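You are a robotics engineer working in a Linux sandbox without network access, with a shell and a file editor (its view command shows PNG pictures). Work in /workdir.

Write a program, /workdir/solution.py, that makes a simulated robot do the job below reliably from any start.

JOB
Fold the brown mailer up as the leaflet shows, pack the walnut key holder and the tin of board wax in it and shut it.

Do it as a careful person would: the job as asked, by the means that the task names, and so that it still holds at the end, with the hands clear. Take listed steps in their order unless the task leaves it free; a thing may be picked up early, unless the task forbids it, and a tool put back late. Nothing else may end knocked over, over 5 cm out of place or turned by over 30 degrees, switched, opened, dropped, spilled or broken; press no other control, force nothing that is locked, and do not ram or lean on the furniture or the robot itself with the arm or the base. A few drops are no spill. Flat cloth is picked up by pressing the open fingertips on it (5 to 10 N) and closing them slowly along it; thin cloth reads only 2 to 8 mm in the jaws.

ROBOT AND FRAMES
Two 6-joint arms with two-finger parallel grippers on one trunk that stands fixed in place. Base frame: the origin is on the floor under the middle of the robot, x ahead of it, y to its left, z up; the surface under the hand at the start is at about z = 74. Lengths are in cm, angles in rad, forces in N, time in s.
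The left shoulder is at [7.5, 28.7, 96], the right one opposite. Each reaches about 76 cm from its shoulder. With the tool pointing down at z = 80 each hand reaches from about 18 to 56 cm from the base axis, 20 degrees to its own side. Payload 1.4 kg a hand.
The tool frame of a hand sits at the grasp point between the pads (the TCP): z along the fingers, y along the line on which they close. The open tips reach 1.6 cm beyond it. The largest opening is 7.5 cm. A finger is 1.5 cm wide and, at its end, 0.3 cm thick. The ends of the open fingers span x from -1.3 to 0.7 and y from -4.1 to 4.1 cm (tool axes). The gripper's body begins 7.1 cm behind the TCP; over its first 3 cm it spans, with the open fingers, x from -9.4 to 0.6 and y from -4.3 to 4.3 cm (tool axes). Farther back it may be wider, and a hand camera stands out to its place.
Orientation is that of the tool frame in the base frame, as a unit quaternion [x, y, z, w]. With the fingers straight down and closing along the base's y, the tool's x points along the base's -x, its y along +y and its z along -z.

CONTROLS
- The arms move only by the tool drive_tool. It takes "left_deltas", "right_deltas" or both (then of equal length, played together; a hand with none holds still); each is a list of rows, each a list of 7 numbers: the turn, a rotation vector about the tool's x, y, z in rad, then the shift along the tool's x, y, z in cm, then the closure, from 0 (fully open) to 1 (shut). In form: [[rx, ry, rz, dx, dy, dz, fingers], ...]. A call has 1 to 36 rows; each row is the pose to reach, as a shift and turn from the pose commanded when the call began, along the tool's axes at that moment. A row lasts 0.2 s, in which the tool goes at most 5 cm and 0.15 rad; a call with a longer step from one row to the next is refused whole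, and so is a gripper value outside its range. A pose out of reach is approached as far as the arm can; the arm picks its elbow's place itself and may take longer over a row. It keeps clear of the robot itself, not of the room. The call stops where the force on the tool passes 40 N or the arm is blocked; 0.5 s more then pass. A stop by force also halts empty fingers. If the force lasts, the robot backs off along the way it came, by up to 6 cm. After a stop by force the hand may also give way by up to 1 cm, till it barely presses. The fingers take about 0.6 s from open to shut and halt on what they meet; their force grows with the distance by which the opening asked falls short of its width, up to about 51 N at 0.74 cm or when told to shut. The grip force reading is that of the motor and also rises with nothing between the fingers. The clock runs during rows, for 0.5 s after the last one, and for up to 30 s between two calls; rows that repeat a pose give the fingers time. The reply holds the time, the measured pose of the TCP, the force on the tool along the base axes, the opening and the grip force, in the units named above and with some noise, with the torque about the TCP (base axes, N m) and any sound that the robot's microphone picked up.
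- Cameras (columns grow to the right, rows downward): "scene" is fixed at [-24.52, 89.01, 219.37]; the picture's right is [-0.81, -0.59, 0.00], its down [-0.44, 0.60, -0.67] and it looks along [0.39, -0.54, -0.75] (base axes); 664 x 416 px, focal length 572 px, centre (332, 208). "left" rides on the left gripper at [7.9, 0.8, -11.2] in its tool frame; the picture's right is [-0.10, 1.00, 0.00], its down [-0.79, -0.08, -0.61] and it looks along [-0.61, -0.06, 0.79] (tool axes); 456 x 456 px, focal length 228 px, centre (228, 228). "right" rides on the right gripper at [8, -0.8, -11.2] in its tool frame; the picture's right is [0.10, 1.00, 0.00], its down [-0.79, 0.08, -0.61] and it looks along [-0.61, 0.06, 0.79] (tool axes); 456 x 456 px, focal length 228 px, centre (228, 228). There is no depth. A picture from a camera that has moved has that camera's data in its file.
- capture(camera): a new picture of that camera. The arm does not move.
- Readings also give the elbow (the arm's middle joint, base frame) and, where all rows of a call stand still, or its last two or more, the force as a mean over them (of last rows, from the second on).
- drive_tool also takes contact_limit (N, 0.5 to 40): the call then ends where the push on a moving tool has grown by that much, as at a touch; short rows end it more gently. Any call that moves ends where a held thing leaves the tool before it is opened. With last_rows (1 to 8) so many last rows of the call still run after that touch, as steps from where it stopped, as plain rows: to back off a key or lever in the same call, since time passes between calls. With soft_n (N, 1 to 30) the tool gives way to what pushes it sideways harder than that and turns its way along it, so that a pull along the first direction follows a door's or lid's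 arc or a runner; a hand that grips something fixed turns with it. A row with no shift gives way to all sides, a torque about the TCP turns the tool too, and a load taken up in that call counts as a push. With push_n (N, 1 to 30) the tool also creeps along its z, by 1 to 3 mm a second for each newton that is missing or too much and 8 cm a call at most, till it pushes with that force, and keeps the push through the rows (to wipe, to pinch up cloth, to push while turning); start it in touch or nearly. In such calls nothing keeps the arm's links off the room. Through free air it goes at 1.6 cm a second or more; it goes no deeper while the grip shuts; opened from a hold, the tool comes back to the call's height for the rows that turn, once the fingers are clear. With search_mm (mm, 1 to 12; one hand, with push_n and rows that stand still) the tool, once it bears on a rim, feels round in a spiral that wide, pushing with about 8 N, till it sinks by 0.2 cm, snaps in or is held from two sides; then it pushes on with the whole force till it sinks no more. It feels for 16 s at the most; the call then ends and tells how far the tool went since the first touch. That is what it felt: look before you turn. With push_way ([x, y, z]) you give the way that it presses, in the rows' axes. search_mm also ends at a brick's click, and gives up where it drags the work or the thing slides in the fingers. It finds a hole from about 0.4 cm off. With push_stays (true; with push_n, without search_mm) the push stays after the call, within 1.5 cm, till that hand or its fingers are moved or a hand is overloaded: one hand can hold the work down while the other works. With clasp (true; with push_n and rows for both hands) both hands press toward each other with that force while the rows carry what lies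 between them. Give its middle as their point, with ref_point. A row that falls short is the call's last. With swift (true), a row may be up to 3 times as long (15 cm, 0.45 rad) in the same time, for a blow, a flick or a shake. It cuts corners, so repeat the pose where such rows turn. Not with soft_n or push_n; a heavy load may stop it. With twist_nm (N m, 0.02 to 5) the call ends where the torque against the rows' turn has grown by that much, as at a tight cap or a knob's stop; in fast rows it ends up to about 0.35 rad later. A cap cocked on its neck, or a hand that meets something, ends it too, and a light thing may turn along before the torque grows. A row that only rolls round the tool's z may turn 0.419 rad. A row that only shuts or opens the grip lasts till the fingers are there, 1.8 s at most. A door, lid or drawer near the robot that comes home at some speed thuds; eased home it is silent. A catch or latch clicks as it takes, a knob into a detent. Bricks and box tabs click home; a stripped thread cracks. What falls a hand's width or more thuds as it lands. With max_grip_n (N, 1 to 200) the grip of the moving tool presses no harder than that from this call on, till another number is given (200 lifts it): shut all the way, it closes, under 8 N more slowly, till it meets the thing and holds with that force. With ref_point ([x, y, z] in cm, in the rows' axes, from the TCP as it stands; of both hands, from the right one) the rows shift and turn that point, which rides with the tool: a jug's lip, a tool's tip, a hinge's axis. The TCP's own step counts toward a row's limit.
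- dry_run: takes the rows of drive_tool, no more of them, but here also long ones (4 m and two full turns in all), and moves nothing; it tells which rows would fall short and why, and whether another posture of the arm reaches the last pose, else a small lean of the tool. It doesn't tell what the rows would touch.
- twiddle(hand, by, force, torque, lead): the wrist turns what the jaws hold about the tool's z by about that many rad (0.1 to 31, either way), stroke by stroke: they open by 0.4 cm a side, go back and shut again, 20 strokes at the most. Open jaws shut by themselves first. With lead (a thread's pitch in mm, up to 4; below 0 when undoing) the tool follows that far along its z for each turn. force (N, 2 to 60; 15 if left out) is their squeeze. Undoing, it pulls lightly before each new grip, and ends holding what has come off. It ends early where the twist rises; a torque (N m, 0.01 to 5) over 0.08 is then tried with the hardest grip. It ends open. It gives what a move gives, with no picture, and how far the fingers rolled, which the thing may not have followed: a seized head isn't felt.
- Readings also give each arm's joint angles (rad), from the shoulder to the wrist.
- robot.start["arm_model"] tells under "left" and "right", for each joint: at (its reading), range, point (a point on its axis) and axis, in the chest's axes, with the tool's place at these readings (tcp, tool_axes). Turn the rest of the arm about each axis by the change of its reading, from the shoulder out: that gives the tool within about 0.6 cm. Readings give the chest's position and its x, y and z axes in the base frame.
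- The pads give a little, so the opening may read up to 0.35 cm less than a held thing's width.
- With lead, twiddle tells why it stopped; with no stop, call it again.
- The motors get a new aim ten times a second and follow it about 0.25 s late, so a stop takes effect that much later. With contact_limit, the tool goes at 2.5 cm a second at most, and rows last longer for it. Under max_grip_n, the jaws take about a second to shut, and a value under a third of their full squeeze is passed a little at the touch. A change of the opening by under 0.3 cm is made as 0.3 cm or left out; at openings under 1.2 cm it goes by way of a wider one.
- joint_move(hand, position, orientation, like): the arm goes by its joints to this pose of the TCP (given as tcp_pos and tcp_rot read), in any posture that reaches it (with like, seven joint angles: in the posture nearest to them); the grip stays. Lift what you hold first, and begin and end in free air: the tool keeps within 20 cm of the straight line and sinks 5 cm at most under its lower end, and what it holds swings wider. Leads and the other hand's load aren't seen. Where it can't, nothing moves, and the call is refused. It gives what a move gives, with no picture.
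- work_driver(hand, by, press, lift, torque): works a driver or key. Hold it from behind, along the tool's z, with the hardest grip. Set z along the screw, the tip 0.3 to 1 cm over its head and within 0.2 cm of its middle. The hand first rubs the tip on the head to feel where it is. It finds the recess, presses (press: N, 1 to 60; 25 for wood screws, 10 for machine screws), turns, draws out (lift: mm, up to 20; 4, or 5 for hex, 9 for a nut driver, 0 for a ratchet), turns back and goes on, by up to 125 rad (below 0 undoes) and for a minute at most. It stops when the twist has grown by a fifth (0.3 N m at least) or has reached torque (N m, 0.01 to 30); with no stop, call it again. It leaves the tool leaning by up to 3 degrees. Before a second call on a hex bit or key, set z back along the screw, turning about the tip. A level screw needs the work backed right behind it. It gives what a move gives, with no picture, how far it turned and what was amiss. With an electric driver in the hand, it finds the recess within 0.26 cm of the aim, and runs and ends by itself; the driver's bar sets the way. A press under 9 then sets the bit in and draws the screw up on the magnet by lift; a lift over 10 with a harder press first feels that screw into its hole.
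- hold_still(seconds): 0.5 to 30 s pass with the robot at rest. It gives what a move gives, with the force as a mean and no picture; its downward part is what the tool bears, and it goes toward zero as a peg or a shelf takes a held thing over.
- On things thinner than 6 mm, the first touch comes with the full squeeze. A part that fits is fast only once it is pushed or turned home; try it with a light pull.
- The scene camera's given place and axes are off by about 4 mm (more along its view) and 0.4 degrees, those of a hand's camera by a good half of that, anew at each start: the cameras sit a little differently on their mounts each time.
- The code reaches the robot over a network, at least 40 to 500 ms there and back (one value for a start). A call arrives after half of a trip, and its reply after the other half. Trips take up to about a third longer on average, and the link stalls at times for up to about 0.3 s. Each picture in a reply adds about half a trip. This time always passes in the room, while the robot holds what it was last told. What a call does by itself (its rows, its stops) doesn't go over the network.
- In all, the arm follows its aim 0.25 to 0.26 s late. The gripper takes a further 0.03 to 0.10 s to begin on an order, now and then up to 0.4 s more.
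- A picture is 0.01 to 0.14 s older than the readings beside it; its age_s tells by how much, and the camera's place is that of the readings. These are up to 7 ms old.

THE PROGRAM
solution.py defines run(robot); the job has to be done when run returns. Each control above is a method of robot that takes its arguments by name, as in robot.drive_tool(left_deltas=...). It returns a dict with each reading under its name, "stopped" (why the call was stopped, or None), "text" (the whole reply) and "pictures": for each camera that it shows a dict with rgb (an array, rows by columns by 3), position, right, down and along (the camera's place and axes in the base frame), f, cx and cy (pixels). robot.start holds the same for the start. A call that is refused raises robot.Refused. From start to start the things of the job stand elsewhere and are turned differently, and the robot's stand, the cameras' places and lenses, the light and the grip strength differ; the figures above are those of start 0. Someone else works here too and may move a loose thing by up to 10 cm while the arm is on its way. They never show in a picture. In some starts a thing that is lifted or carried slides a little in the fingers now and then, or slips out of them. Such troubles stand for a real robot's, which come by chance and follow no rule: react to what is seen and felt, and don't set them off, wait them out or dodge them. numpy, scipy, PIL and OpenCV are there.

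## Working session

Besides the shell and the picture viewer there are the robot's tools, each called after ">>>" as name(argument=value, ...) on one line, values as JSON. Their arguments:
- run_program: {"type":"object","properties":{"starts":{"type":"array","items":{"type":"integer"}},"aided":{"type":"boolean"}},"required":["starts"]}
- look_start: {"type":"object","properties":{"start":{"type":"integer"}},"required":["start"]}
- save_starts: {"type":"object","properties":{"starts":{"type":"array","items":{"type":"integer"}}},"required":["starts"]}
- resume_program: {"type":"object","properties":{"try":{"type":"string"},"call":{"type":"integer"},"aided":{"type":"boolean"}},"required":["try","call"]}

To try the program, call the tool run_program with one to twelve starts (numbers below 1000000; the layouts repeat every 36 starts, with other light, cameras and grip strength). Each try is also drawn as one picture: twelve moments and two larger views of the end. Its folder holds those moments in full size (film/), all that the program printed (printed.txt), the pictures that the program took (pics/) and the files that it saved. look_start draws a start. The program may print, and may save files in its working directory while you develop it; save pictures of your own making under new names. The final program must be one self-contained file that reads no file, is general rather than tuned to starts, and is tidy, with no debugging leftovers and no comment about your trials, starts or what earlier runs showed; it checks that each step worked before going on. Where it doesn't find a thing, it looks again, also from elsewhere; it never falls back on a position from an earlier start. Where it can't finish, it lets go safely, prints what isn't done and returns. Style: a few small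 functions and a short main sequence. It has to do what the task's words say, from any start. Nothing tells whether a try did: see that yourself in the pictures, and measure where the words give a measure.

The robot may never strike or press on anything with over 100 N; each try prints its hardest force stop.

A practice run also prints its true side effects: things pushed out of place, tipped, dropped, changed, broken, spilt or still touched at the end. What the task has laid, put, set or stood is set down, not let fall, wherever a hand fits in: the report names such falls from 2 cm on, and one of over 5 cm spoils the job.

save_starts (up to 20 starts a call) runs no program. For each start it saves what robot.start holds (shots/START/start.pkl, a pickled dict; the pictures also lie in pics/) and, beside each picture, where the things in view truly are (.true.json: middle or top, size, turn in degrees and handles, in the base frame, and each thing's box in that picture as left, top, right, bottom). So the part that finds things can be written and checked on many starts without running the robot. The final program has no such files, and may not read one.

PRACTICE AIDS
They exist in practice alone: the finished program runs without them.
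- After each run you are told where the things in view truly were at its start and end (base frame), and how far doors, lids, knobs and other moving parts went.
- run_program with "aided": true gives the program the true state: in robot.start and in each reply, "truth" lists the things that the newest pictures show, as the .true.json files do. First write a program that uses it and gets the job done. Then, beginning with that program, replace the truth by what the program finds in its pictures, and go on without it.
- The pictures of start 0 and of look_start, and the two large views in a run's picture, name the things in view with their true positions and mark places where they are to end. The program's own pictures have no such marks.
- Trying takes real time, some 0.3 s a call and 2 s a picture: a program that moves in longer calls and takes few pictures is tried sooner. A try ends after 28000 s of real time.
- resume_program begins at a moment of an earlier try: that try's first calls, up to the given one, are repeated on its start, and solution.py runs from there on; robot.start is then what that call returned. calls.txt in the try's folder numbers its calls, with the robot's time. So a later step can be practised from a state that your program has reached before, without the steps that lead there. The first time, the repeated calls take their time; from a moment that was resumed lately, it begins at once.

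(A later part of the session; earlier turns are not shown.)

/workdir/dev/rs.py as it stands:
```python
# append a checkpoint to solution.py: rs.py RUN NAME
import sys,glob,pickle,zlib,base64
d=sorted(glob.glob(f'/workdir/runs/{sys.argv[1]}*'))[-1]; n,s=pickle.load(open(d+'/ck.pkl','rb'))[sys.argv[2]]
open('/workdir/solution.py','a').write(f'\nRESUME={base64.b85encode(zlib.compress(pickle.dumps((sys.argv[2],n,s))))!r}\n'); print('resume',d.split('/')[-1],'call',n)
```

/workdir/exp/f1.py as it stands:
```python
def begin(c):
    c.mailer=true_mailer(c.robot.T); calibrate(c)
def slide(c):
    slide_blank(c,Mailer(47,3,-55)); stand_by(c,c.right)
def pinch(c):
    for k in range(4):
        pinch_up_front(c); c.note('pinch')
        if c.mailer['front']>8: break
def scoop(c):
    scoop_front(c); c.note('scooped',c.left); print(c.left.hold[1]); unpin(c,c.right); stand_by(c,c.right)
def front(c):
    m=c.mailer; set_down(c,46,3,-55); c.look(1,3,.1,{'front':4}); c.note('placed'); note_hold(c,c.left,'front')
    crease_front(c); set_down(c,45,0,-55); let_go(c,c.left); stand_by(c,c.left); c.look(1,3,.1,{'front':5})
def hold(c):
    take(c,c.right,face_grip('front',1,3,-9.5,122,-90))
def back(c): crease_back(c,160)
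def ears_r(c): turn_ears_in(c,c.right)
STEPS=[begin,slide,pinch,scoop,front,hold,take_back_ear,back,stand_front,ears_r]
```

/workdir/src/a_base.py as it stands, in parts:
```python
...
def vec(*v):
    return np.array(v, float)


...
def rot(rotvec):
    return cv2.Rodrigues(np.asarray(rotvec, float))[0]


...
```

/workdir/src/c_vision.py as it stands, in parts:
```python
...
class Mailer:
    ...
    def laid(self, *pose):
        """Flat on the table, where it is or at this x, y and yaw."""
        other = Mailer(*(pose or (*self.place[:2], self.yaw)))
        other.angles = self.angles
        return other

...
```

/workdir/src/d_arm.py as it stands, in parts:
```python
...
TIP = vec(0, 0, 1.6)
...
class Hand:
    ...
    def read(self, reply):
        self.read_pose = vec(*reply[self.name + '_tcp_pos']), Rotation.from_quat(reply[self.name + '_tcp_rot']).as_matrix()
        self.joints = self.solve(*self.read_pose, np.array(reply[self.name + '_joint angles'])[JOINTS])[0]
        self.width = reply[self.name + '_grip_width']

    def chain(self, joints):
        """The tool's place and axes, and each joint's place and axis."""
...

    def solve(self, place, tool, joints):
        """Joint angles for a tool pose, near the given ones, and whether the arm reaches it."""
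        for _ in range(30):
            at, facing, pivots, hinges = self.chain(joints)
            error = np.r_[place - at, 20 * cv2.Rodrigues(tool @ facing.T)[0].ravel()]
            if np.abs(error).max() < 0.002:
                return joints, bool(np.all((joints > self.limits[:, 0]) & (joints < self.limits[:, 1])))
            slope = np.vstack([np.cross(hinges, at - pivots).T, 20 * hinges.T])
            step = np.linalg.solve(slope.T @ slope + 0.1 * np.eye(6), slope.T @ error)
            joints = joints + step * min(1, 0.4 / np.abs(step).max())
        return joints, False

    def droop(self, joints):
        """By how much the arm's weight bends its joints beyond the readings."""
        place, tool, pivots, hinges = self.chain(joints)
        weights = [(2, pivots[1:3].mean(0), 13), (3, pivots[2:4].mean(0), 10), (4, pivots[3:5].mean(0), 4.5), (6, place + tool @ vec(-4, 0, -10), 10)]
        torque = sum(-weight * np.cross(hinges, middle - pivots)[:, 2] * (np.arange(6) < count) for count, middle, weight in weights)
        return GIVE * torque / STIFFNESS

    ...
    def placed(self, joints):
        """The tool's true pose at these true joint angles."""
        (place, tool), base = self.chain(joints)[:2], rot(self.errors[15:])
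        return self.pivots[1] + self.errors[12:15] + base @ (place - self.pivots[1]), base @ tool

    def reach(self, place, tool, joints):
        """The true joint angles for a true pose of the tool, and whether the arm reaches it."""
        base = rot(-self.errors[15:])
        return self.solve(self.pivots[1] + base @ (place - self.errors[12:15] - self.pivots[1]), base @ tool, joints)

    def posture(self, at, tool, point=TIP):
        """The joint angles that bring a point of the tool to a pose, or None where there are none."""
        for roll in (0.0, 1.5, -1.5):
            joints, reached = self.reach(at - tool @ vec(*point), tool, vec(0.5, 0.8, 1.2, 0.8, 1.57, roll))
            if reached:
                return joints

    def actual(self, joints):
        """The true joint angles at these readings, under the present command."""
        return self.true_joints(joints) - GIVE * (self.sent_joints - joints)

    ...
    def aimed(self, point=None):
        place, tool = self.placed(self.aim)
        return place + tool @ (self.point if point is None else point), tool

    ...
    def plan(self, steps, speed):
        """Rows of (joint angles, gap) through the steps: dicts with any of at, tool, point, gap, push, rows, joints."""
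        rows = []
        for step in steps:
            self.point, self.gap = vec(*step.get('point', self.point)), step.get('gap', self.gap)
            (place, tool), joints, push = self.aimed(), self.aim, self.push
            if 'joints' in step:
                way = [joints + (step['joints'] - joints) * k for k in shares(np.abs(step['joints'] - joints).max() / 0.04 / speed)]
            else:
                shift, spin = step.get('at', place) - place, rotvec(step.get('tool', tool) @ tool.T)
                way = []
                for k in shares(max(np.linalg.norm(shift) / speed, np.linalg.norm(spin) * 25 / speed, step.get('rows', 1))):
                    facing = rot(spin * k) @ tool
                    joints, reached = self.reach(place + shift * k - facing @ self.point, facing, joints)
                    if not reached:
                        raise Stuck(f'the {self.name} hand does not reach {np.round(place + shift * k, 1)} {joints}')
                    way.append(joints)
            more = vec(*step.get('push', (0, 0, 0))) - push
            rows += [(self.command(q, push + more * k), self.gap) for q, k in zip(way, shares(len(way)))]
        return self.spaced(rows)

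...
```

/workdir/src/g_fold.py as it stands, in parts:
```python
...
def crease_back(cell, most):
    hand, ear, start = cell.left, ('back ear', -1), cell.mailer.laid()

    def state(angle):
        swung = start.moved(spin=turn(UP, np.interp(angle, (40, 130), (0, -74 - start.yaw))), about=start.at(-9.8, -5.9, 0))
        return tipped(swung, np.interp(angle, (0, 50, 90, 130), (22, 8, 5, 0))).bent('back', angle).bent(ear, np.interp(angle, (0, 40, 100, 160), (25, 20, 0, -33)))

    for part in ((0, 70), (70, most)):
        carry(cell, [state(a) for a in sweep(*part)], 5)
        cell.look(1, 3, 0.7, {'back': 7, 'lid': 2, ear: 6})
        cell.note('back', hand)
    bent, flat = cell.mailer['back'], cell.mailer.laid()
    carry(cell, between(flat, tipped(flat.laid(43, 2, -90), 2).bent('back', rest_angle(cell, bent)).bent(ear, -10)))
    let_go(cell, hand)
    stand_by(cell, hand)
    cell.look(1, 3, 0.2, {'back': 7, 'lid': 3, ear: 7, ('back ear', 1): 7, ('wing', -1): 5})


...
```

```bash
cd /workdir; python3 - <<'E'
p='src/d_arm.py'; s=open(p).read()
a=s.index('    def solve('); b=s.index('    def droop')
s=s[:a]+'''    def solve(self, place, tool, joints, margin=-1.0):
        """Joint angles for a tool pose, near the given ones, and by how much it is missed (cm, rad).

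        Where a joint would come within the margin of its end, the fingertips keep their place and the tool leans."""
        low, high = self.limits[:, 0] + margin, self.limits[:, 1] - margin
        for _ in range(30):
            at, facing, pivots, hinges = self.chain(joints)
            tip, free = at + facing @ TIP, np.ones(6)
            error, slope = np.r_[place + tool @ TIP - tip, cv2.Rodrigues(tool @ facing.T)[0].ravel()], np.vstack([np.cross(hinges, tip - pivots).T, hinges.T])
            for _ in range(2):
                weighted = (slope * free).T * vec(1, 1, 1, 16, 16, 16)
                step = np.linalg.solve(weighted @ (slope * free) + 0.02 * np.eye(6), weighted @ error)
                free = free * ~(((joints <= low) & (step < 0)) | ((joints >= high) & (step > 0)))
            joints = np.clip(joints + step * 0.3 / max(0.3, np.abs(step).max()), low, high)
            if np.abs(step).max() < 1e-4:
                break
        return joints, np.linalg.norm(error.reshape(2, 3), axis=1)

'''+s[b:]
a=s.index('    def reach('); b=s.index('    def actual')
s=s[:a]+'''    def reach(self, place, tool, joints):
        """The true joint angles for a true pose of the tool, and whether the arm gets there or nearly."""
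        base = rot(-self.errors[15:])
        joints, miss = self.solve(self.pivots[1] + base @ (place - self.errors[12:15] - self.pivots[1]), base @ tool, joints, 0.07)
        return joints, bool(np.all(miss < (0.5, 0.3)))

    def posture(self, at, tool, point=TIP):
        """The joint angles that bring a point of the tool to a pose, or None where there are none."""
        found = [self.reach(at - tool @ vec(*point), tool, vec(0.5, 0.8, 1.2, 0.8, 1.57, roll)) for roll in (0.0, 1.5, -1.5)]
        return min((joints for joints, reached in found if reached), key=lambda joints: np.abs(self.placed(joints)[1] - tool).sum(), default=None)

'''+s[b:]
s=s.replace("""            (place, tool), joints, push = self.aimed(), self.aim, self.push
""","""            (place, tool), joints, push = self.aimed(), self.aim, self.push
""")
open(p,'w').write(s)
p='src/g_fold.py'; s=open(p).read()
s=s.replace("flat.laid(43, 2, -90)","flat.laid(42, 2, -86)")
open(p,'w').write(s)
E
cat > /tmp/a.py <<'E'
exec(open('/workdir/dev/ld.py').read()); exec(open('/workdir/dev/hull.py').read())
print(HL.limits.T); rng=np.random.default_rng(0); bad=0; t=time.process_time()
for i in range(100):
    q=rng.uniform([-.5,0,.8,-1,.5,-1.8],[1.3,1.2,2.3,1.4,2.6,1.8]); p,R=HL.placed(q); q2=HL.posture(p+R@TIP,R)
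    if q2 is None or np.abs(q2-q).max()>.01: bad+=1; print(q,q2)
print(bad,time.process_time()-t)
E
python3 /tmp/a.py | tail; ./mk.sh exp/f1.py;  python3 dev/rs.py 047 take_back_ear; python3 dev/dry.py 9 | cut -c1-150 | grep "!!\|STUCK"
```

```text
[[-2.58 -1.54  0.03 -1.54  0.03 -2.06]
 [ 3.02  2.06  3.05  1.54  3.11  2.06]]
0 0.619870599
resume 047_start9 call 88
   !! l table 0.7  back:1057 crease_back:961 carry:751
   !! l table 0.7 , l card -0.7 fing:Lw back:1057 crease_back:962 let_go:758
   !! l card 0.5 palm:lid stand_front:968 pin:872
   !! l card 0.5 palm:lid stand_front:968 pin:873
   !! arms 0.5  stand_front:969 push_over:805
   !! arms 0.4  stand_front:969 push_over:815
   !! r card 0.6 palm:Rw ears_r:1058 turn_ears_in:974 push_over:804
   !! r card -1.2 fing:Rw ears_r:1058 turn_ears_in:974 push_over:805
   !! r card -0.1 fing:Rfe ears_r:1058 turn_ears_in:975 push_over:805
```

```bash
cd /workdir && ls && wc -l src/*.py dev/*.py exp/f1.py && cat exp/f1.py
```

```text
__pycache__
dev
exp
mk.sh
pics
runs
shots
solution.py
src
start0
view
    51 src/a_base.py
    94 src/b_model.py
   201 src/c_vision.py
   171 src/d_arm.py
   150 src/e_cell.py
   155 src/f_moves.py
   153 src/g_fold.py
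    13 dev/an1.py
    26 dev/an2.py
    16 dev/an3.py
    24 dev/cfit.py
    34 dev/cfit2.py
    10 dev/coll.py
    66 dev/dbg.py
    38 dev/dry.py
    12 dev/fv.py
    16 dev/geo.py
    19 dev/griprect.py
    50 dev/hull.py
    28 dev/kin.py
    32 dev/ld.py
     4 dev/leaf.py
     7 dev/lg.py
    65 dev/lib0.py
    53 dev/lib1.py
    10 dev/mont.py
    23 dev/mp.py
    27 dev/opt.py
    26 dev/rect.py
    21 dev/rmap.py
    12 dev/rp.py
     4 dev/rs.py
    15 dev/s1.py
     7 dev/s2.py
    15 dev/s3.py
     7 dev/s4.py
     7 dev/s5.py
     8 dev/summ.py
    15 dev/t1.py
    16 dev/t10.py
    28 dev/t2.py
    20 dev/t3.py
    18 dev/t4.py
    10 dev/t5.py
    44 dev/t6.py
    13 dev/t7.py
    14 dev/t8.py
    19 dev/t9.py
    11 dev/top.py
    17 dev/trk.py
    18 exp/f1.py
  1913 total
def begin(c):
    c.mailer=true_mailer(c.robot.T); calibrate(c)
def slide(c):
    slide_blank(c,Mailer(47,3,-55)); stand_by(c,c.right)
def pinch(c):
    for k in range(4):
        pinch_up_front(c); c.note('pinch')
        if c.mailer['front']>8: break
def scoop(c):
    scoop_front(c); c.note('scooped',c.left); print(c.left.hold[1]); unpin(c,c.right); stand_by(c,c.right)
def front(c):
    m=c.mailer; set_down(c,46,3,-55); c.look(1,3,.1,{'front':4}); c.note('placed'); note_hold(c,c.left,'front')
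    crease_front(c); set_down(c,45,0,-55); let_go(c,c.left); stand_by(c,c.left); c.look(1,3,.1,{'front':5})
def hold(c):
    take(c,c.right,face_grip('front',1,3,-9.5,122,-90))
def back(c): crease_back(c,160)
def ears_r(c): turn_ears_in(c,c.right)
STEPS=[begin,slide,pinch,scoop,front,hold,take_back_ear,back,stand_front,ears_r]
```

```bash
cd /workdir && cat src/a_base.py src/b_model.py src/d_arm.py
```

```text
import copy

import cv2
import numpy as np
from scipy.spatial.transform import Rotation

TABLE = 74.0
CARD = 0.3
UP = np.array([0.0, 0.0, 1.0])


def vec(*v):
    return np.array(v, float)


def unit(v):
    v = np.asarray(v, float)
    return v / np.linalg.norm(v)


def skew(a):
    return np.array([[0, -a[2], a[1]], [a[2], 0, -a[0]], [-a[1], a[0], 0]])


def rot(rotvec):
    return cv2.Rodrigues(np.asarray(rotvec, float))[0]


def rotvec(matrix):
    return Rotation.from_matrix(matrix).as_rotvec()


def turn(axis, degrees):
    return rot(unit(axis) * np.radians(degrees))


def axes(z, x):
    """The orientation with this z axis and an x axis as near to x as can be."""
    z = unit(z)
    x = unit(np.asarray(x, float) - z * np.dot(x, z))
    return np.column_stack([x, np.cross(z, x), z])


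def bearing(azimuth, elevation=0.0):
    return turn(UP, azimuth) @ turn((0, -1, 0), elevation)[:, 0]


def wrapped(degrees):
    return (degrees + 180) % 360 - 180


# The mailer, laid flat: u to the right, v toward the lid, from the middle of its floor.
def both_sides(half):
    return half + [(-u, v) for u, v in half[::-1]]


def flat_panels():
    """name: (parent, a point of the crease, the way from the crease into the panel, outline)"""
    notch = [(np.sin(a), -12.2 + np.cos(a)) for a in np.radians([15, 45, 70, 90])]
    panels = {
        'floor': (None, None, None, both_sides([(9.82, -5.9), (9.82, 5.9)])),
        'front': ('floor', (0, -5.9), (0, -1), both_sides(notch + [(9.48, -12.2), (9.48, -5.9)])),
        'back': ('floor', (0, 5.9), (0, 1), both_sides([(9.48, 5.9), (9.48, 12.19)])),
        'lid': ('back', (0, 12.19), (0, 1), both_sides([(8.68, 12.19), (8.68, 23.64)])),
        'tuck': ('lid', (0, 23.64), (0, 1), both_sides([(8.33, 23.64), (8.33, 27.4), (7.65, 28.7), (6.3, 29.25)])),
    }
    ear = [(9.48, 6.25), (14.6, 6.25), (15.0, 6.65), (15.0, 10.45), (12.5, 11.77), (9.48, 12.0)]
    tabs = [(22.9, -4), (23.15, -4), (23.15, -2), (22.9, -2), (22.9, 2), (23.15, 2), (23.15, 4), (22.9, 4)]
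    sided = {
        'front ear': ('front', 9.48, [(u, -v) for u, v in ear]),
        'back ear': ('back', 9.48, ear),
        'outer': ('floor', 9.82, [(9.82, -6.03), (16.13, -6.03), (16.13, 6.03), (9.82, 6.03)]),
        'top': ('outer', 16.13, [(16.13, -5.6), (16.8, -5.6), (16.8, 5.6), (16.13, 5.6)]),
        'inner': ('top', 16.8, [(16.8, -5.6), (22.9, -5.35)] + tabs + [(22.9, 5.35), (16.8, 5.6)]),
        'wing': ('lid', 8.68, [(8.68, 12.35), (10.6, 13.1), (12.6, 14.85), (14.15, 17.2), (14.15, 20.95), (8.68, 22.95)]),
    }
    for side in (1, -1):
        for name, (parent, crease, outline) in sided.items():
            parent = parent if parent in panels else (parent, side)
            panels[name, side] = (parent, (side * crease, 0), (side, 0), [(side * u, v) for u, v in outline])
    return panels


PANELS = flat_panels()
NAMES = list(PANELS)
SLOTS = [[(s * u, c + v) for u, v in ((8.97, -1.2), (8.97, 1.2), (9.33, 1.2), (9.33, -1.2))] for s in (1, -1) for c in (3, -3)]
GRID, GRID_CORNER = 20, vec(-25, -14)


def panel_map():
    grid = np.full((45 * GRID, 50 * GRID), -1, np.int32)
    for index, outline in [(i, p[3]) for i, p in enumerate(PANELS.values())] + [(-1, s) for s in SLOTS]:
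        cv2.fillPoly(grid, [np.int32((outline - GRID_CORNER) * GRID * 16)], index, shift=4)
    return grid


PANEL_MAP = panel_map()


def panel_at(flat):
    cell = np.clip(np.round((flat[..., :2] - GRID_CORNER) * GRID), 0, vec(*PANEL_MAP.shape[::-1]) - 1).astype(int)
    return PANEL_MAP[cell[..., 1], cell[..., 0]]


def edge_samples(step=0.4):
    """Points along all panels' outlines: panel, flat place, outward normal, and whether on a crease."""
    rows = []
    for index, outline in [(i, p[3]) for i, p in enumerate(PANELS.values())] + [(0, s) for s in SLOTS]:
        for a, b in zip(np.array(outline), np.roll(outline, -1, 0)):
            count = int(np.linalg.norm(b - a) / step)
            for k in range(count):
                point, normal = a + (b - a) * (k + 0.5) / count, unit(b - a)[::-1] * (1, -1)
                if panel_at(point + 0.1 * normal) == index:
                    normal = -normal
                beyond = panel_at(point + 0.1 * normal)
                if beyond < index:
                    rows.append((index, *point, 0, *normal, 0, beyond >= 0))
    rows = np.array(rows)
    return rows[:, 0].astype(int), rows[:, 1:4], rows[:, 4:7], rows[:, 7] > 0


EDGE_PANEL, EDGE_POINT, EDGE_NORMAL, EDGE_CREASE = edge_samples()


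def panel_poses(angles):
    """Each panel's turn and shift from flat, in the floor's frame, at these crease angles (degrees)."""
    turns, shifts = [np.eye(3)], [np.zeros(3)]
    for (parent, point, way, _), angle in list(zip(PANELS.values(), angles))[1:]:
        i, point, bend = NAMES.index(parent), vec(*point, 0), turn(np.cross(vec(*way, 0), UP), angle)
        turns.append(turns[i] @ bend)
        shifts.append(shifts[i] + turns[i] @ (point - bend @ point))
    return np.array(turns), np.array(shifts)


def first_hit(poses, eye, rays):
    """The panel that each ray meets first (-1: none), and how many ray lengths away."""
    turns, shifts = poses
    origin = np.einsum('pji,pj->pi', turns, eye - shifts)[:, None]
    way = np.einsum('pji,nj->pni', turns, rays)
    reach = -origin[..., 2] / np.where(np.abs(way[..., 2]) < 1e-9, 1e-9, way[..., 2])
    hit = (panel_at(origin + way * reach[..., None]) == np.arange(len(turns))[:, None]) & (reach > 0)
    reach = np.where(hit, reach, np.inf)
    return np.where(hit.any(0), reach.argmin(0), -1), reach.min(0)


JOINTS = [0, 1, 3, 4, 5, 6]
STIFFNESS = vec(8000, 8000, 8000, 1000, 1000, 1000)  # N cm per rad, of the motors
GIVE = vec(0.1, 0.06, 0.06, 0.1, 0.1, 0.1)  # how much more each joint yields than its motor reads
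LAG = vec(0.0045, 0.015, 0.009, 0.009, 0.01, 0.008)  # rad by which friction holds each joint back
TIP = vec(0, 0, 1.6)


class Stuck(Exception):
    """A step can't be done."""


class Hand:
    """One arm: its kinematics, what is known of their errors, and the pose it is aimed at."""

    def __init__(self, start, name):
        model, chest = start['arm_model'][name], vec(*start['chest position'])
        self.name, self.side = name, 1 if name == 'right' else -1
        self.zero, self.limits = np.array(model['at'])[JOINTS], np.array(model['range'])[JOINTS]
        self.pivots, self.hinges = np.array(model['point'])[JOINTS] + chest, np.array([unit(model['axis'][j]) for j in JOINTS])
        self.home = model['tcp'] + chest, Rotation.from_matrix(np.array(model['tool_axes']).T).as_matrix()
        self.errors = np.zeros(18)  # joint offsets; shift and turn of the camera on its mount; and of the arm's base
        self.errors[16] = -0.014
        self.read(start)
        eye, camera = camera_pose(start['pictures'][name])
        self.mount = self.read_pose[1].T @ (eye - self.read_pose[0]), self.read_pose[1].T @ camera
        self.sent, self.sent_joints, self.play, self.trim = self.read_pose, self.joints, np.zeros(6), np.zeros(6)
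        self.aim, self.point, self.push, self.gap = self.true_joints(self.joints), TIP, np.zeros(3), 7.5
        self.hold = None  # the panel in its fingers, and where and how they lie on it

    def read(self, reply):
        self.read_pose = vec(*reply[self.name + '_tcp_pos']), Rotation.from_quat(reply[self.name + '_tcp_rot']).as_matrix()
        self.joints = self.solve(*self.read_pose, np.array(reply[self.name + '_joint angles'])[JOINTS])[0]
        self.width = reply[self.name + '_grip_width']

    def chain(self, joints):
        """The tool's place and axes, and each joint's place and axis."""
        spin, shift, pivots, hinges = np.eye(3), np.zeros(3), [], []
        for hinge, pivot, angle in zip(self.hinges, self.pivots, joints - self.zero):
            pivots.append(spin @ pivot + shift)
            hinges.append(spin @ hinge)
            bend = rot(hinge * angle)
            spin, shift = spin @ bend, shift + spin @ (pivot - bend @ pivot)
        return spin @ self.home[0] + shift, spin @ self.home[1], np.array(pivots), np.array(hinges)

    def jacobian(self, joints, point=np.zeros(3)):
        place, tool, pivots, hinges = self.chain(joints)
        return np.vstack([np.cross(hinges, place + tool @ point - pivots).T, hinges.T])

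    def solve(self, place, tool, joints, margin=-1.0):
        """Joint angles for a tool pose, near the given ones, and by how much it is missed (cm, rad).

        Where a joint would come within the margin of its end, the fingertips keep their place and the tool leans."""
        low, high = self.limits[:, 0] + margin, self.limits[:, 1] - margin
        for _ in range(30):
            at, facing, pivots, hinges = self.chain(joints)
            tip, free = at + facing @ TIP, np.ones(6)
            error, slope = np.r_[place + tool @ TIP - tip, cv2.Rodrigues(tool @ facing.T)[0].ravel()], np.vstack([np.cross(hinges, tip - pivots).T, hinges.T])
            for _ in range(2):
                weighted = (slope * free).T * vec(1, 1, 1, 16, 16, 16)
                step = np.linalg.solve(weighted @ (slope * free) + 0.02 * np.eye(6), weighted @ error)
                free = free * ~(((joints <= low) & (step < 0)) | ((joints >= high) & (step > 0)))
            joints = np.clip(joints + step * 0.3 / max(0.3, np.abs(step).max()), low, high)
            if np.abs(step).max() < 1e-4:
                break
        return joints, np.linalg.norm(error.reshape(2, 3), axis=1)

    def droop(self, joints):
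        """By how much the arm's weight bends its joints beyond the readings."""
        place, tool, pivots, hinges = self.chain(joints)
        weights = [(2, pivots[1:3].mean(0), 13), (3, pivots[2:4].mean(0), 10), (4, pivots[3:5].mean(0), 4.5), (6, place + tool @ vec(-4, 0, -10), 10)]
        torque = sum(-weight * np.cross(hinges, middle - pivots)[:, 2] * (np.arange(6) < count) for count, middle, weight in weights)
        return GIVE * torque / STIFFNESS

    def true_joints(self, joints):
        return joints + self.errors[:6] + self.droop(joints)

    def placed(self, joints):
        """The tool's true pose at these true joint angles."""
        (place, tool), base = self.chain(joints)[:2], rot(self.errors[15:])
        return self.pivots[1] + self.errors[12:15] + base @ (place - self.pivots[1]), base @ tool

    def reach(self, place, tool, joints):
        """The true joint angles for a true pose of the tool, and whether the arm gets there or nearly."""
        base = rot(-self.errors[15:])
        joints, miss = self.solve(self.pivots[1] + base @ (place - self.errors[12:15] - self.pivots[1]), base @ tool, joints, 0.07)
        return joints, bool(np.all(miss < (0.5, 0.3)))

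    def posture(self, at, tool, point=TIP):
        """The joint angles that bring a point of the tool to a pose, or None where there are none."""
        found = [self.reach(at - tool @ vec(*point), tool, vec(0.5, 0.8, 1.2, 0.8, 1.57, roll)) for roll in (0.0, 1.5, -1.5)]
        return min((joints for joints, reached in found if reached), key=lambda joints: np.abs(self.placed(joints)[1] - tool).sum(), default=None)

    def actual(self, joints):
        """The true joint angles at these readings, under the present command."""
        return self.true_joints(joints) - GIVE * (self.sent_joints - joints)

    def pose(self, point=None):
        """Where a point of the tool truly is, and the tool's axes."""
        place, tool = self.placed(self.actual(self.joints))
        return place + tool @ (self.point if point is None else point), tool

    def aimed(self, point=None):
        place, tool = self.placed(self.aim)
        return place + tool @ (self.point if point is None else point), tool

    def force(self):
        """The force with which the tool's point presses, judged by how far the joints lag."""
        slope = self.jacobian(self.joints, self.point)[:3].T / (LAG * STIFFNESS)[:, None]
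        return np.linalg.lstsq(slope, (self.sent_joints - self.trim - self.joints) / LAG, rcond=None)[0]

    def camera(self, joints):
        """The camera's true pose at these readings, and how it changes with the errors."""
        joints, offset = self.actual(joints), self.mount[0] + self.errors[6:9]
        place, tool = self.placed(joints)
        eye, by_base = place + tool @ offset, np.eye(6)
        by_base[:3, 3:] = skew(self.pivots[1] - eye)
        return eye, tool @ rot(self.errors[9:12]) @ self.mount[1], np.hstack([self.jacobian(joints, offset), np.kron(np.eye(2), tool), by_base])

    def command(self, joints, push):
        """The joint angles to ask for, so that the arm truly gets to these and presses with this force."""
        self.play = np.clip(self.play + (joints - self.aim) / 0.002, -1, 1)
        self.aim, self.push = joints, push
        torque = self.jacobian(joints, self.point)[:3].T @ push
        return 2 * joints - self.true_joints(joints) + (torque / STIFFNESS + 0.8 * LAG * self.play) * (1 + GIVE) + self.trim

    def plan(self, steps, speed):
        """Rows of (joint angles, gap) through the steps: dicts with any of at, tool, point, gap, push, rows, joints."""
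        rows = []
        for step in steps:
            self.point, self.gap = vec(*step.get('point', self.point)), step.get('gap', self.gap)
            (place, tool), joints, push = self.aimed(), self.aim, self.push
            if 'joints' in step:
                way = [joints + (step['joints'] - joints) * k for k in shares(np.abs(step['joints'] - joints).max() / 0.04 / speed)]
            else:
                shift, spin = step.get('at', place) - place, rotvec(step.get('tool', tool) @ tool.T)
                way = []
                for k in shares(max(np.linalg.norm(shift) / speed, np.linalg.norm(spin) * 25 / speed, step.get('rows', 1))):
                    facing = rot(spin * k) @ tool
                    joints, reached = self.reach(place + shift * k - facing @ self.point, facing, joints)
                    if not reached:
                        raise Stuck(f'the {self.name} hand does not reach {np.round(place + shift * k, 1)} {joints}')
                    way.append(joints)
            more = vec(*step.get('push', (0, 0, 0))) - push
            rows += [(self.command(q, push + more * k), self.gap) for q, k in zip(way, shares(len(way)))]
        return self.spaced(rows)

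    def spaced(self, rows):
        """The rows, with more put between those that are too far apart."""
        spaced, last = [], self.sent_joints
        for joints, gap in rows:
            change = self.jacobian((joints + last) / 2) @ (joints - last)
            parts = shares(max(np.linalg.norm(change[:3]) / 4.4, np.linalg.norm(change[3:]) / 0.13))
            spaced += [(last + (joints - last) * k, gap) for k in parts]
            last = joints
        return spaced

    def deltas(self, rows):
        place, tool = self.sent
        poses = [self.chain(joints)[:2] for joints, _ in rows]
        self.sent, self.sent_joints = poses[-1], rows[-1][0]
        return [np.r_[rotvec(tool.T @ facing), tool.T @ (at - place), np.clip(1 - gap / 7.5, 0, 1)].tolist() for (at, facing), (_, gap) in zip(poses, rows)]

    def forget_aim(self):
        self.sent, self.sent_joints, self.aim, self.push = self.read_pose, self.joints, self.true_joints(self.joints), np.zeros(3)


def shares(count):
    count = max(1, int(np.ceil(count)))
    return np.arange(1, count + 1) / count
```

```bash
cd /workdir && cat src/c_vision.py src/e_cell.py
```

```text
class View:
    """A picture and the pose of the camera that took it."""

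    def __init__(self, picture):
        self.rgb = cv2.GaussianBlur(picture['rgb'].astype(np.float32), (0, 0), 0.7)
        self.eye, self.axes = camera_pose(picture)
        self.focal, self.centre = picture['f'], vec(picture['cx'], picture['cy']) - 0.5
        red, green, blue = np.moveaxis(self.rgb, 2, 0)
        chroma = (red - blue) / (red + blue + 8)
        tan = (chroma > 0.16) & (green > 0.7 * red)
        card = np.median(chroma[tan]) if tan.sum() > 500 else 0.28
        table = np.median(chroma[chroma < -0.06]) if (chroma < -0.06).sum() > 500 else card - 0.5
        self.tan = (chroma - table) / (card - table)
        self.light = np.log(red + green + blue + 12)

    def project(self, points):
        local = (points - self.eye) @ self.axes
        return self.centre + self.focal * local[..., :2] / np.maximum(local[..., 2:], 0.5), local[..., 2]

    def rays(self, pixels):
        return np.concatenate([(pixels - self.centre) / self.focal, np.ones_like(pixels[..., :1])], -1) @ self.axes.T

    @staticmethod
    def sample(image, pixels):
        return cv2.remap(image, pixels.astype(np.float32), None, cv2.INTER_LINEAR, borderValue=(np.nan,) * 3)


def fingertip_pixel(view, guess):
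    """The top of the dark finger near this pixel, or None where it doesn't stand out."""
    corner = np.int32(guess) - (12, 10)
    patch = np.exp(cv2.resize(view.light[corner[1]:corner[1] + 28, corner[0]:corner[0] + 25], None, fx=4, fy=4, interpolation=cv2.INTER_CUBIC))
    finger, ground = np.percentile(patch[-24:], 20), np.median(patch[:40])
    rows, columns = np.nonzero(patch < (finger + ground) / 2)
    if ground > 1.4 * finger and rows.min() > 2:
        return corner + (vec(columns[rows < rows.min() + 12].mean(), rows.min()) - 1.5) / 4


def camera_pose(picture):
    return vec(*picture['position']), Rotation.from_matrix(np.column_stack([picture[k] for k in ('right', 'down', 'along')])).as_matrix()


def carriers():
    """For each panel, which creases carry it."""
    table = np.eye(len(NAMES), dtype=bool)
    for i, name in enumerate(NAMES[1:], 1):
        table[i] |= table[NAMES.index(PANELS[name][0])]
    return table[:, 1:]


CARRIERS = carriers()


class Mailer:
    """Where the mailer's floor is and how far each crease is bent."""

    def __init__(self, x, y, yaw):
        self.place, self.axes, self.angles = vec(x, y, TABLE + CARD / 2), turn(UP, yaw), np.zeros(len(NAMES))

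    def at(self, *point):
        return self.place + self.axes @ vec(*point)

    def way(self, *direction):
        return self.axes @ vec(*direction)

    def poses(self):
        turns, shifts = panel_poses(self.angles)
        return self.axes @ turns, self.place + shifts @ self.axes.T

    def __getitem__(self, name):
        return self.angles[NAMES.index(name)]

    @property
    def yaw(self):
        return np.degrees(np.arctan2(self.axes[1, 0], self.axes[0, 0]))

    def frame(self, name):
        """The turn and shift that bring a panel from its flat place to where it is."""
        return [part[NAMES.index(name)] for part in self.poses()]

    def on(self, name, *flat):
        spin, shift = self.frame(name)
        return spin @ vec(*flat) + shift

    def moved(self, shift=0.0, spin=np.eye(3), about=None):
        other, about = copy.copy(self), self.place if about is None else about
        other.place, other.axes = about + spin @ (self.place - about) + shift, spin @ self.axes
        return other

    def bent(self, name, angle):
        other = copy.copy(self)
        other.angles = np.where(np.arange(len(NAMES)) == NAMES.index(name), angle, self.angles)
        return other

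    def hinge(self, name):
        """A point of a panel's crease, and the axis about which it folds."""
        _, point, way, _ = PANELS[name]
        return self.on(name, *point, 0), self.frame(name)[0] @ np.cross(vec(*way, 0), UP)

    def hung(self, name, angle):
        """With a crease bent to this angle by a swing of the floor, not of the panel."""
        point, axis = self.hinge(name)
        return self.bent(name, angle).moved(spin=turn(axis, self[name] - angle), about=point)

    def laid(self, *pose):
        """Flat on the table, where it is or at this x, y and yaw."""
        other = Mailer(*(pose or (*self.place[:2], self.yaw)))
        other.angles = self.angles
        return other

    def shift(self, step):
        self.place, self.axes = self.place + step[:3], rot(step[3:6]) @ self.axes
        self.angles = self.angles + np.degrees(np.r_[0, step[6:]])

    def edges(self, view, margin=-4):
        """The outline points that the view should show: place, pixel, outward pixel normal, panel, card behind."""
        turns, shifts = poses = self.poses()
        frames = turns[EDGE_PANEL]
        points = np.einsum('nij,nj->ni', frames, EDGE_POINT) + shifts[EDGE_PANEL]
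        outward, face = np.einsum('nij,nj->ni', frames, EDGE_NORMAL), frames[:, :, 2]
        sight = points - view.eye
        across = np.cross(sight, np.cross(face, outward))
        across *= np.sign(np.sum(across * outward, 1))[:, None] / np.linalg.norm(across, axis=1)[:, None]
        rim = points + CARD / 2 * face * np.sign(np.sum(across * face, 1))[:, None]
        pixels, depth = view.project(rim)
        along = view.project(rim + 0.01 * np.cross(face, outward))[0] - pixels
        normals = along[:, ::-1] * (1, -1) / (np.linalg.norm(along, axis=1)[:, None] + 1e-12)
        normals *= np.sign(np.sum(normals * (view.project(rim + 0.01 * across)[0] - pixels), 1))[:, None]
        seen = (~EDGE_CREASE | (np.abs(self.angles[EDGE_PANEL]) > 40)) & (depth > 3) & (pixels > -margin).all(1) & (pixels < vec(*view.tan.shape[::-1]) - 1 + margin).all(1)
        keep = np.flatnonzero(seen)
        reach = first_hit(poses, view.eye, sight[keep] - 0.1 * outward[keep])[1]
        keep = keep[reach > 1 - 0.4 / depth[keep]]
        behind = first_hit(poses, view.eye, view.rays(pixels[keep] + 2 * normals[keep]))[0] >= 0
        return rim[keep], pixels[keep], normals[keep], EDGE_PANEL[keep], behind

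    def support(self, view):
        """How well the view bears this outline out."""
        _, pixels, normals, _, behind = self.edges(view)
        return np.sum(edge_scores(view, pixels, normals, behind, 5).max(1).clip(0, 1) * np.where(behind, 0.5, 1) - 0.2) if len(pixels) else 0

    def flanks(self, view, width, margin=-4):
        """Points just inside and just outside of the mailer's silhouette."""
        points, pixels, normals, _, behind = self.edges(view, margin)
        depth = view.project(points)[1][:, None]
        return [(view.eye + depth * view.rays(pixels + side * normals * np.maximum(width * view.focal / depth, 2.5)))[~behind] for side in (-1, 1)]

    def agreement(self, view):
        """How many points of the silhouette the view bears out, and how many it contradicts."""
        inner, outer = self.flanks(view, 0.25)
        if not len(inner):
            return vec(0, 0)
        inside, outside = (view.sample(view.tan, view.project(points)[0][None])[0] for points in (inner, outer))
        x, y, _ = (view.eye + (outer - view.eye) * (TABLE - view.eye[2]) / np.minimum(outer[:, 2:] - view.eye[2], -0.01)).T
        return vec(np.sum((inside > 0.7) & (outside < 0.33)), np.sum((inside < 0.33) | ((outside > 0.8) & (np.abs(x - 58) < 24) & (np.abs(y) < 52))))

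    def sought(self, views, reach, spin, step):
        """The mailer, shifted and turned on the table to where the views show its silhouette."""
        offsets = np.arange(-reach, reach + step, step)
        shifts = np.stack(np.meshgrid(offsets, offsets, 0), -1).reshape(-1, 1, 3)
        spins, flanks, scores = np.arange(-spin, spin + 1, 3 * step), [self.flanks(view, 0.8 * step, 400) for view in views], []
        for degrees in spins:
            scores.append(np.zeros(len(shifts)))
            for view, sides in zip(views, flanks):
                if len(sides[0]) > 3:
                    inside, outside = (view.sample(view.tan, view.project((points[::3] - self.place) @ turn(UP, -degrees) + self.place + shifts)[0]) for points in sides)
                    scores[-1] += np.sum((inside > 0.7) & (outside < 0.33), 1) - np.sum(inside < 0.33, 1)
        best = np.unravel_index(np.argmax(scores), np.shape(scores))
        return self.moved(shifts[best[1], 0], turn(UP, spins[best[0]]))

    def slopes(self, view, points, normals, panels):
        """How fast the points' pixels move along their normals with the mailer's state, and with the camera's pose."""
        turns, shifts = self.poses()
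        local = (points - view.eye) @ view.axes
        grad = np.column_stack([normals, -np.sum(normals * local[:, :2], 1) / local[:, 2]]) * view.focal / local[:, 2:] @ view.axes.T
        creases = list(PANELS.values())[1:]
        hinge = np.einsum('pij,pj->pi', turns[1:], [vec(*c[1], 0) for c in creases]) + shifts[1:]
        axis = np.einsum('pij,pj->pi', turns[1:], [np.cross(vec(*c[2], 0), UP) for c in creases])
        bend = np.einsum('npi,ni->np', np.cross(axis, points[:, None] - hinge), grad) * CARRIERS[panels]
        return np.hstack([grad, np.cross(points - self.place, grad), bend]), -np.hstack([grad, np.cross(points - view.eye, grad)])


def edge_scores(view, pixels, normals, behind, span):
    """How much each offset along the normals looks like the edge of a panel."""
    spots = pixels[:, None] + np.arange(-span - 3, span + 4)[:, None] * normals[:, None]
    tan, light = view.sample(view.tan, spots), view.sample(view.light, spots)
    inside, outside = tan[:, :-6], np.minimum(tan[:, 6:], tan[:, 5:-1])
    on_table = (tan[:, 2:-4] - tan[:, 4:-2]) * 2.5 * (inside > 0.7) * (outside < 0.33)
    on_card = np.abs(light[:, 2:-4] - light[:, 4:-2]) * 8 * (inside > 0.75) * (tan[:, 6:] > 0.75)
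    return np.nan_to_num(np.where(behind[:, None], on_card, on_table)).clip(0)


def best_offsets(scores, spread):
    span = scores.shape[1] // 2
    peak = np.zeros_like(scores)
    peak[:, 1:-1] = np.minimum(scores, 1)[:, 1:-1] * (scores[:, 1:-1] >= np.maximum(scores[:, :-2], scores[:, 2:]))
    best = (peak * np.exp(-0.5 * (np.arange(-span, span + 1) / spread[:, None]) ** 2)).argmax(1).clip(1, 2 * span - 1)
    rows = np.arange(len(best))
    low, mid, high = (scores[rows, best + k] for k in (-1, 0, 1))
    offset = best - span + 0.5 * (low - high) / np.minimum(low - 2 * mid + high, -1e-6)
    return offset, (peak[rows, best] > 0.3) & (np.abs(offset) < 2.5 * spread)


STATE = {'mailer': slice(0, 22), 'left': slice(22, 40), 'right': slice(40, 58), 'scene': slice(58, 64)}
ARM_DOUBT = [0.012, 0.012, 0.012, 0.025, 0.025, 0.06] + [0.25] * 3 + [0.003] * 3 + [0.7, 0.4, 0.2, 0.002, 0.006, 0.002]
PICTURE_DOUBT = vec(0.06, 0.06, 0.06, 0.003, 0.003, 0.003)


class Cell:
    """The robot, and what its pictures have told of the mailer and of its own errors."""

    def __init__(self, robot):
        self.robot = robot
        self.hands = {name: Hand(robot.start, name) for name in ('left', 'right')}
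        self.left, self.right = self.hands.values()
        self.scene_errors, self.mailer = np.zeros(6), None
        self.keeps = 0.68  # the share of a hard bend that the creases keep
        self.doubt = np.diag(np.r_[np.full(22, 1e-4), ARM_DOUBT, ARM_DOUBT, [0.5] * 3, [0.007] * 3] ** 2)

    def move(self, steps, speed=3.0, **options):
        """Take each hand of the dict through its steps, all at the same time."""
        plans = {hand: hand.plan(way, speed) for hand, way in steps.items()}
        count = max(map(len, plans.values())) + 2
        plans = {hand: rows + rows[-1:] * (count - len(rows)) for hand, rows in plans.items()}
        for first in range(0, count, 36):
            reply = self.robot.drive_tool(**{hand.name + '_deltas': hand.deltas(rows[first:first + 36]) for hand, rows in plans.items()}, **options)
            for hand in self.hands.values():
                hand.read(reply)
            if reply['stopped'] or 'out of reach' in reply['text']:
                for hand in self.hands.values():
                    hand.forget_aim()
                raise Stuck(reply['stopped'] or [line for line in reply['text'].split('\n') if 'out of reach' in line][0])

    def settle(self, hand, rounds=2, near=0.08):
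        """Make up for what friction and weight leave between a free hand and its aim."""
        for _ in range(rounds):
            miss = hand.aim - hand.actual(hand.joints)
            if np.linalg.norm(hand.jacobian(hand.aim, hand.point)[:3] @ miss) < near:
                break
            hand.trim = hand.trim + miss
            self.move({hand: [{}]})

    def unsure(self, place=0.0, yaw=0.0, lift=0.0, creases={}, hung={}):
        """Admit that the mailer may have moved, its creases have bent, or its floor has swung about them (cm, degrees)."""
        spread = np.zeros(len(self.doubt))
        spread[:6] = place, place, lift, lift / 8, lift / 8, np.radians(yaw)
        for name, degrees in creases.items():
            spread[5 + NAMES.index(name)] = np.radians(degrees)
        self.doubt += np.diag(spread ** 2)
        for name, degrees in hung.items():
            (point, axis), way = self.mailer.hinge(name), np.zeros(len(self.doubt))
            way[:6], way[5 + NAMES.index(name)] = np.r_[np.cross(axis, point - self.mailer.place), -axis], 1
            self.doubt += np.outer(way, way) * np.radians(degrees) ** 2

    def picture(self, camera):
        """A new view, with a function that gives its camera's true pose by what is known of the errors."""
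        view = View(self.robot.capture(camera=camera)['pictures'][camera])
        eye, facing = view.eye, view.axes
        if camera == 'scene':
            view.locate = lambda: (eye + self.scene_errors[:3], rot(self.scene_errors[3:]) @ facing, np.eye(6))
        else:
            hand = self.hands[camera]
            tool = facing @ hand.mount[1].T
            joints = hand.solve(eye - tool @ hand.mount[0], tool, hand.joints)[0]
            view.locate = lambda: hand.camera(joints)
        view.camera, (view.eye, view.axes, _) = camera, view.locate()
        return view

    def correct(self, step):
        self.mailer.shift(step[STATE['mailer']])
        self.scene_errors += step[STATE['scene']]
        for name, hand in self.hands.items():
            hand.errors = hand.errors + step[STATE[name]]

    def fit(self, views, rounds=(30, 20, 12, 8, 5, 3, 2, 2)):
        """Correct the mailer and the cameras, within their doubts, till its outline lies on the views' edges."""
        size = len(self.doubt)
        doubt = np.diag(np.r_[np.zeros(size), np.tile(PICTURE_DOUBT ** 2, len(views))])
        doubt[:size, :size] = self.doubt
        prior, moved = np.linalg.inv(doubt), np.zeros(len(doubt))
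        for limit in rounds:
            slopes, offsets = [np.zeros((0, len(doubt)))], [[]]
            for view, own in zip(views, np.arange(size, len(doubt)).reshape(-1, 6)):
                eye, facing, by_errors = view.locate()
                view.eye, view.axes = eye + moved[own[:3]], rot(moved[own[3:]]) @ facing
                points, pixels, normals, panels, behind = self.mailer.edges(view)
                if len(points):
                    rows = np.zeros((len(points), len(doubt)))
                    rows[:, STATE['mailer']], rows[:, own] = self.mailer.slopes(view, points, normals, panels)
                    rows[:, STATE[view.camera]] = rows[:, own] @ by_errors
                    spread = np.clip(1.5 * np.sqrt(np.sum(rows @ doubt * rows, 1)), 2, limit)
                    offset, found = best_offsets(edge_scores(view, pixels, normals, behind, 2 * limit), spread)
                    slopes.append(rows[found])
                    offsets.append(offset[found])
            slopes, offsets, step = np.vstack(slopes), np.concatenate(offsets), np.zeros(len(doubt))
            for scale in np.geomspace(limit, max(limit / 6, 0.6), 6):
                weighted = slopes.T * (0.15 / scale ** 2 / (1 + ((offsets - slopes @ step) / scale) ** 2) ** 2)
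                step = np.linalg.solve(weighted @ slopes + prior, weighted @ offsets - prior @ moved)
            self.correct(step)
            moved += step
        self.doubt = np.linalg.inv(weighted @ slopes + prior)[:size, :size]
        return np.sum(np.abs(offsets - slopes @ step) < 1.2)

    def find_fingertips(self, view):
        """Learn how a hand's camera sits on its mount from where it shows the open fingertips."""
        hand = self.hands[view.camera]
        for side in (1, -1):
            sight = vec(0.52, side * (hand.width / 2 + 0.23), 1.57) - hand.mount[0] - hand.errors[6:9]
            facing = rot(hand.errors[9:12]) @ hand.mount[1]
            x, y, depth = sight @ facing
            guess = view.centre + view.focal * vec(x, y) / depth
            seen = fingertip_pixel(view, guess)
            grad, slope = view.focal / depth * vec((1, 0, -x / depth), (0, 1, -y / depth)) @ facing.T, np.zeros((2, len(self.doubt)))
            slope[:, STATE[hand.name]][:, 6:12] = np.hstack([-grad, grad @ skew(sight)])
            sureness = np.linalg.inv(slope @ self.doubt @ slope.T + 0.6 * np.eye(2))
            if seen is not None and (seen - guess) @ sureness @ (seen - guess) < 12:
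                gain = self.doubt @ slope.T @ sureness
                self.correct(gain @ (seen - guess))
                self.doubt -= gain @ slope @ self.doubt

    def match(self, views, place, yaw, lift, creases, hung):
        """Fit the mailer to the views, trying very doubtful creases at many angles first; how well it then agrees."""
        for change, doubts in ((Mailer.hung, hung), (Mailer.bent, creases)):
            for name in [name for name in doubts if doubts[name] > 6]:
                angles = self.mailer[name] + np.arange(-2.5 * doubts[name], 2.5 * doubts[name] + 1, 3)
                self.mailer = max((change(self.mailer, name, a) for a in angles), key=lambda guess: sum(map(guess.support, views)))
        self.unsure(place, yaw, lift, *({name: min(degrees, 6) for name, degrees in doubts.items()} for doubts in (creases, hung)))
        self.fit(views)
        agreed, denied = self.verdict = sum(map(self.mailer.agreement, views))
        return agreed / (agreed + denied + 8)

    def belief(self):
        return self.mailer.moved(), self.doubt.copy(), self.scene_errors.copy(), self.left.errors, self.right.errors

    def believe(self, belief):
        self.mailer, self.doubt, self.scene_errors, self.left.errors, self.right.errors = copy.deepcopy(belief)

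    def look(self, place=0.5, yaw=1.5, lift=0.05, creases={}, hung={}):
        """Find the mailer in new pictures: near where it should be, else farther off, with the scene camera too."""
        views, expected, tried = [self.picture(camera) for camera in self.hands], self.belief(), []
        if self.match(views, place, yaw, lift, creases, hung) > 0.72:
            return
        views.append(self.picture('scene'))
        for reach, spin in ((0, 0), (4, 18), (12, 45)):
            self.believe(expected)
            self.mailer = self.mailer.sought(views, reach, spin, 1)
            tried.append((self.match(views, 1, 3, max(lift, 0.3), {**dict.fromkeys(NAMES[1:], 3), **creases}, hung), self.belief()))
            if tried[-1][0] > 0.72:
                return
        share, best = max(tried, key=lambda one: one[0])
        self.believe(best if share > 0.5 else expected)
        if share <= 0.5:
            raise Stuck('the mailer is not where it should be')
```

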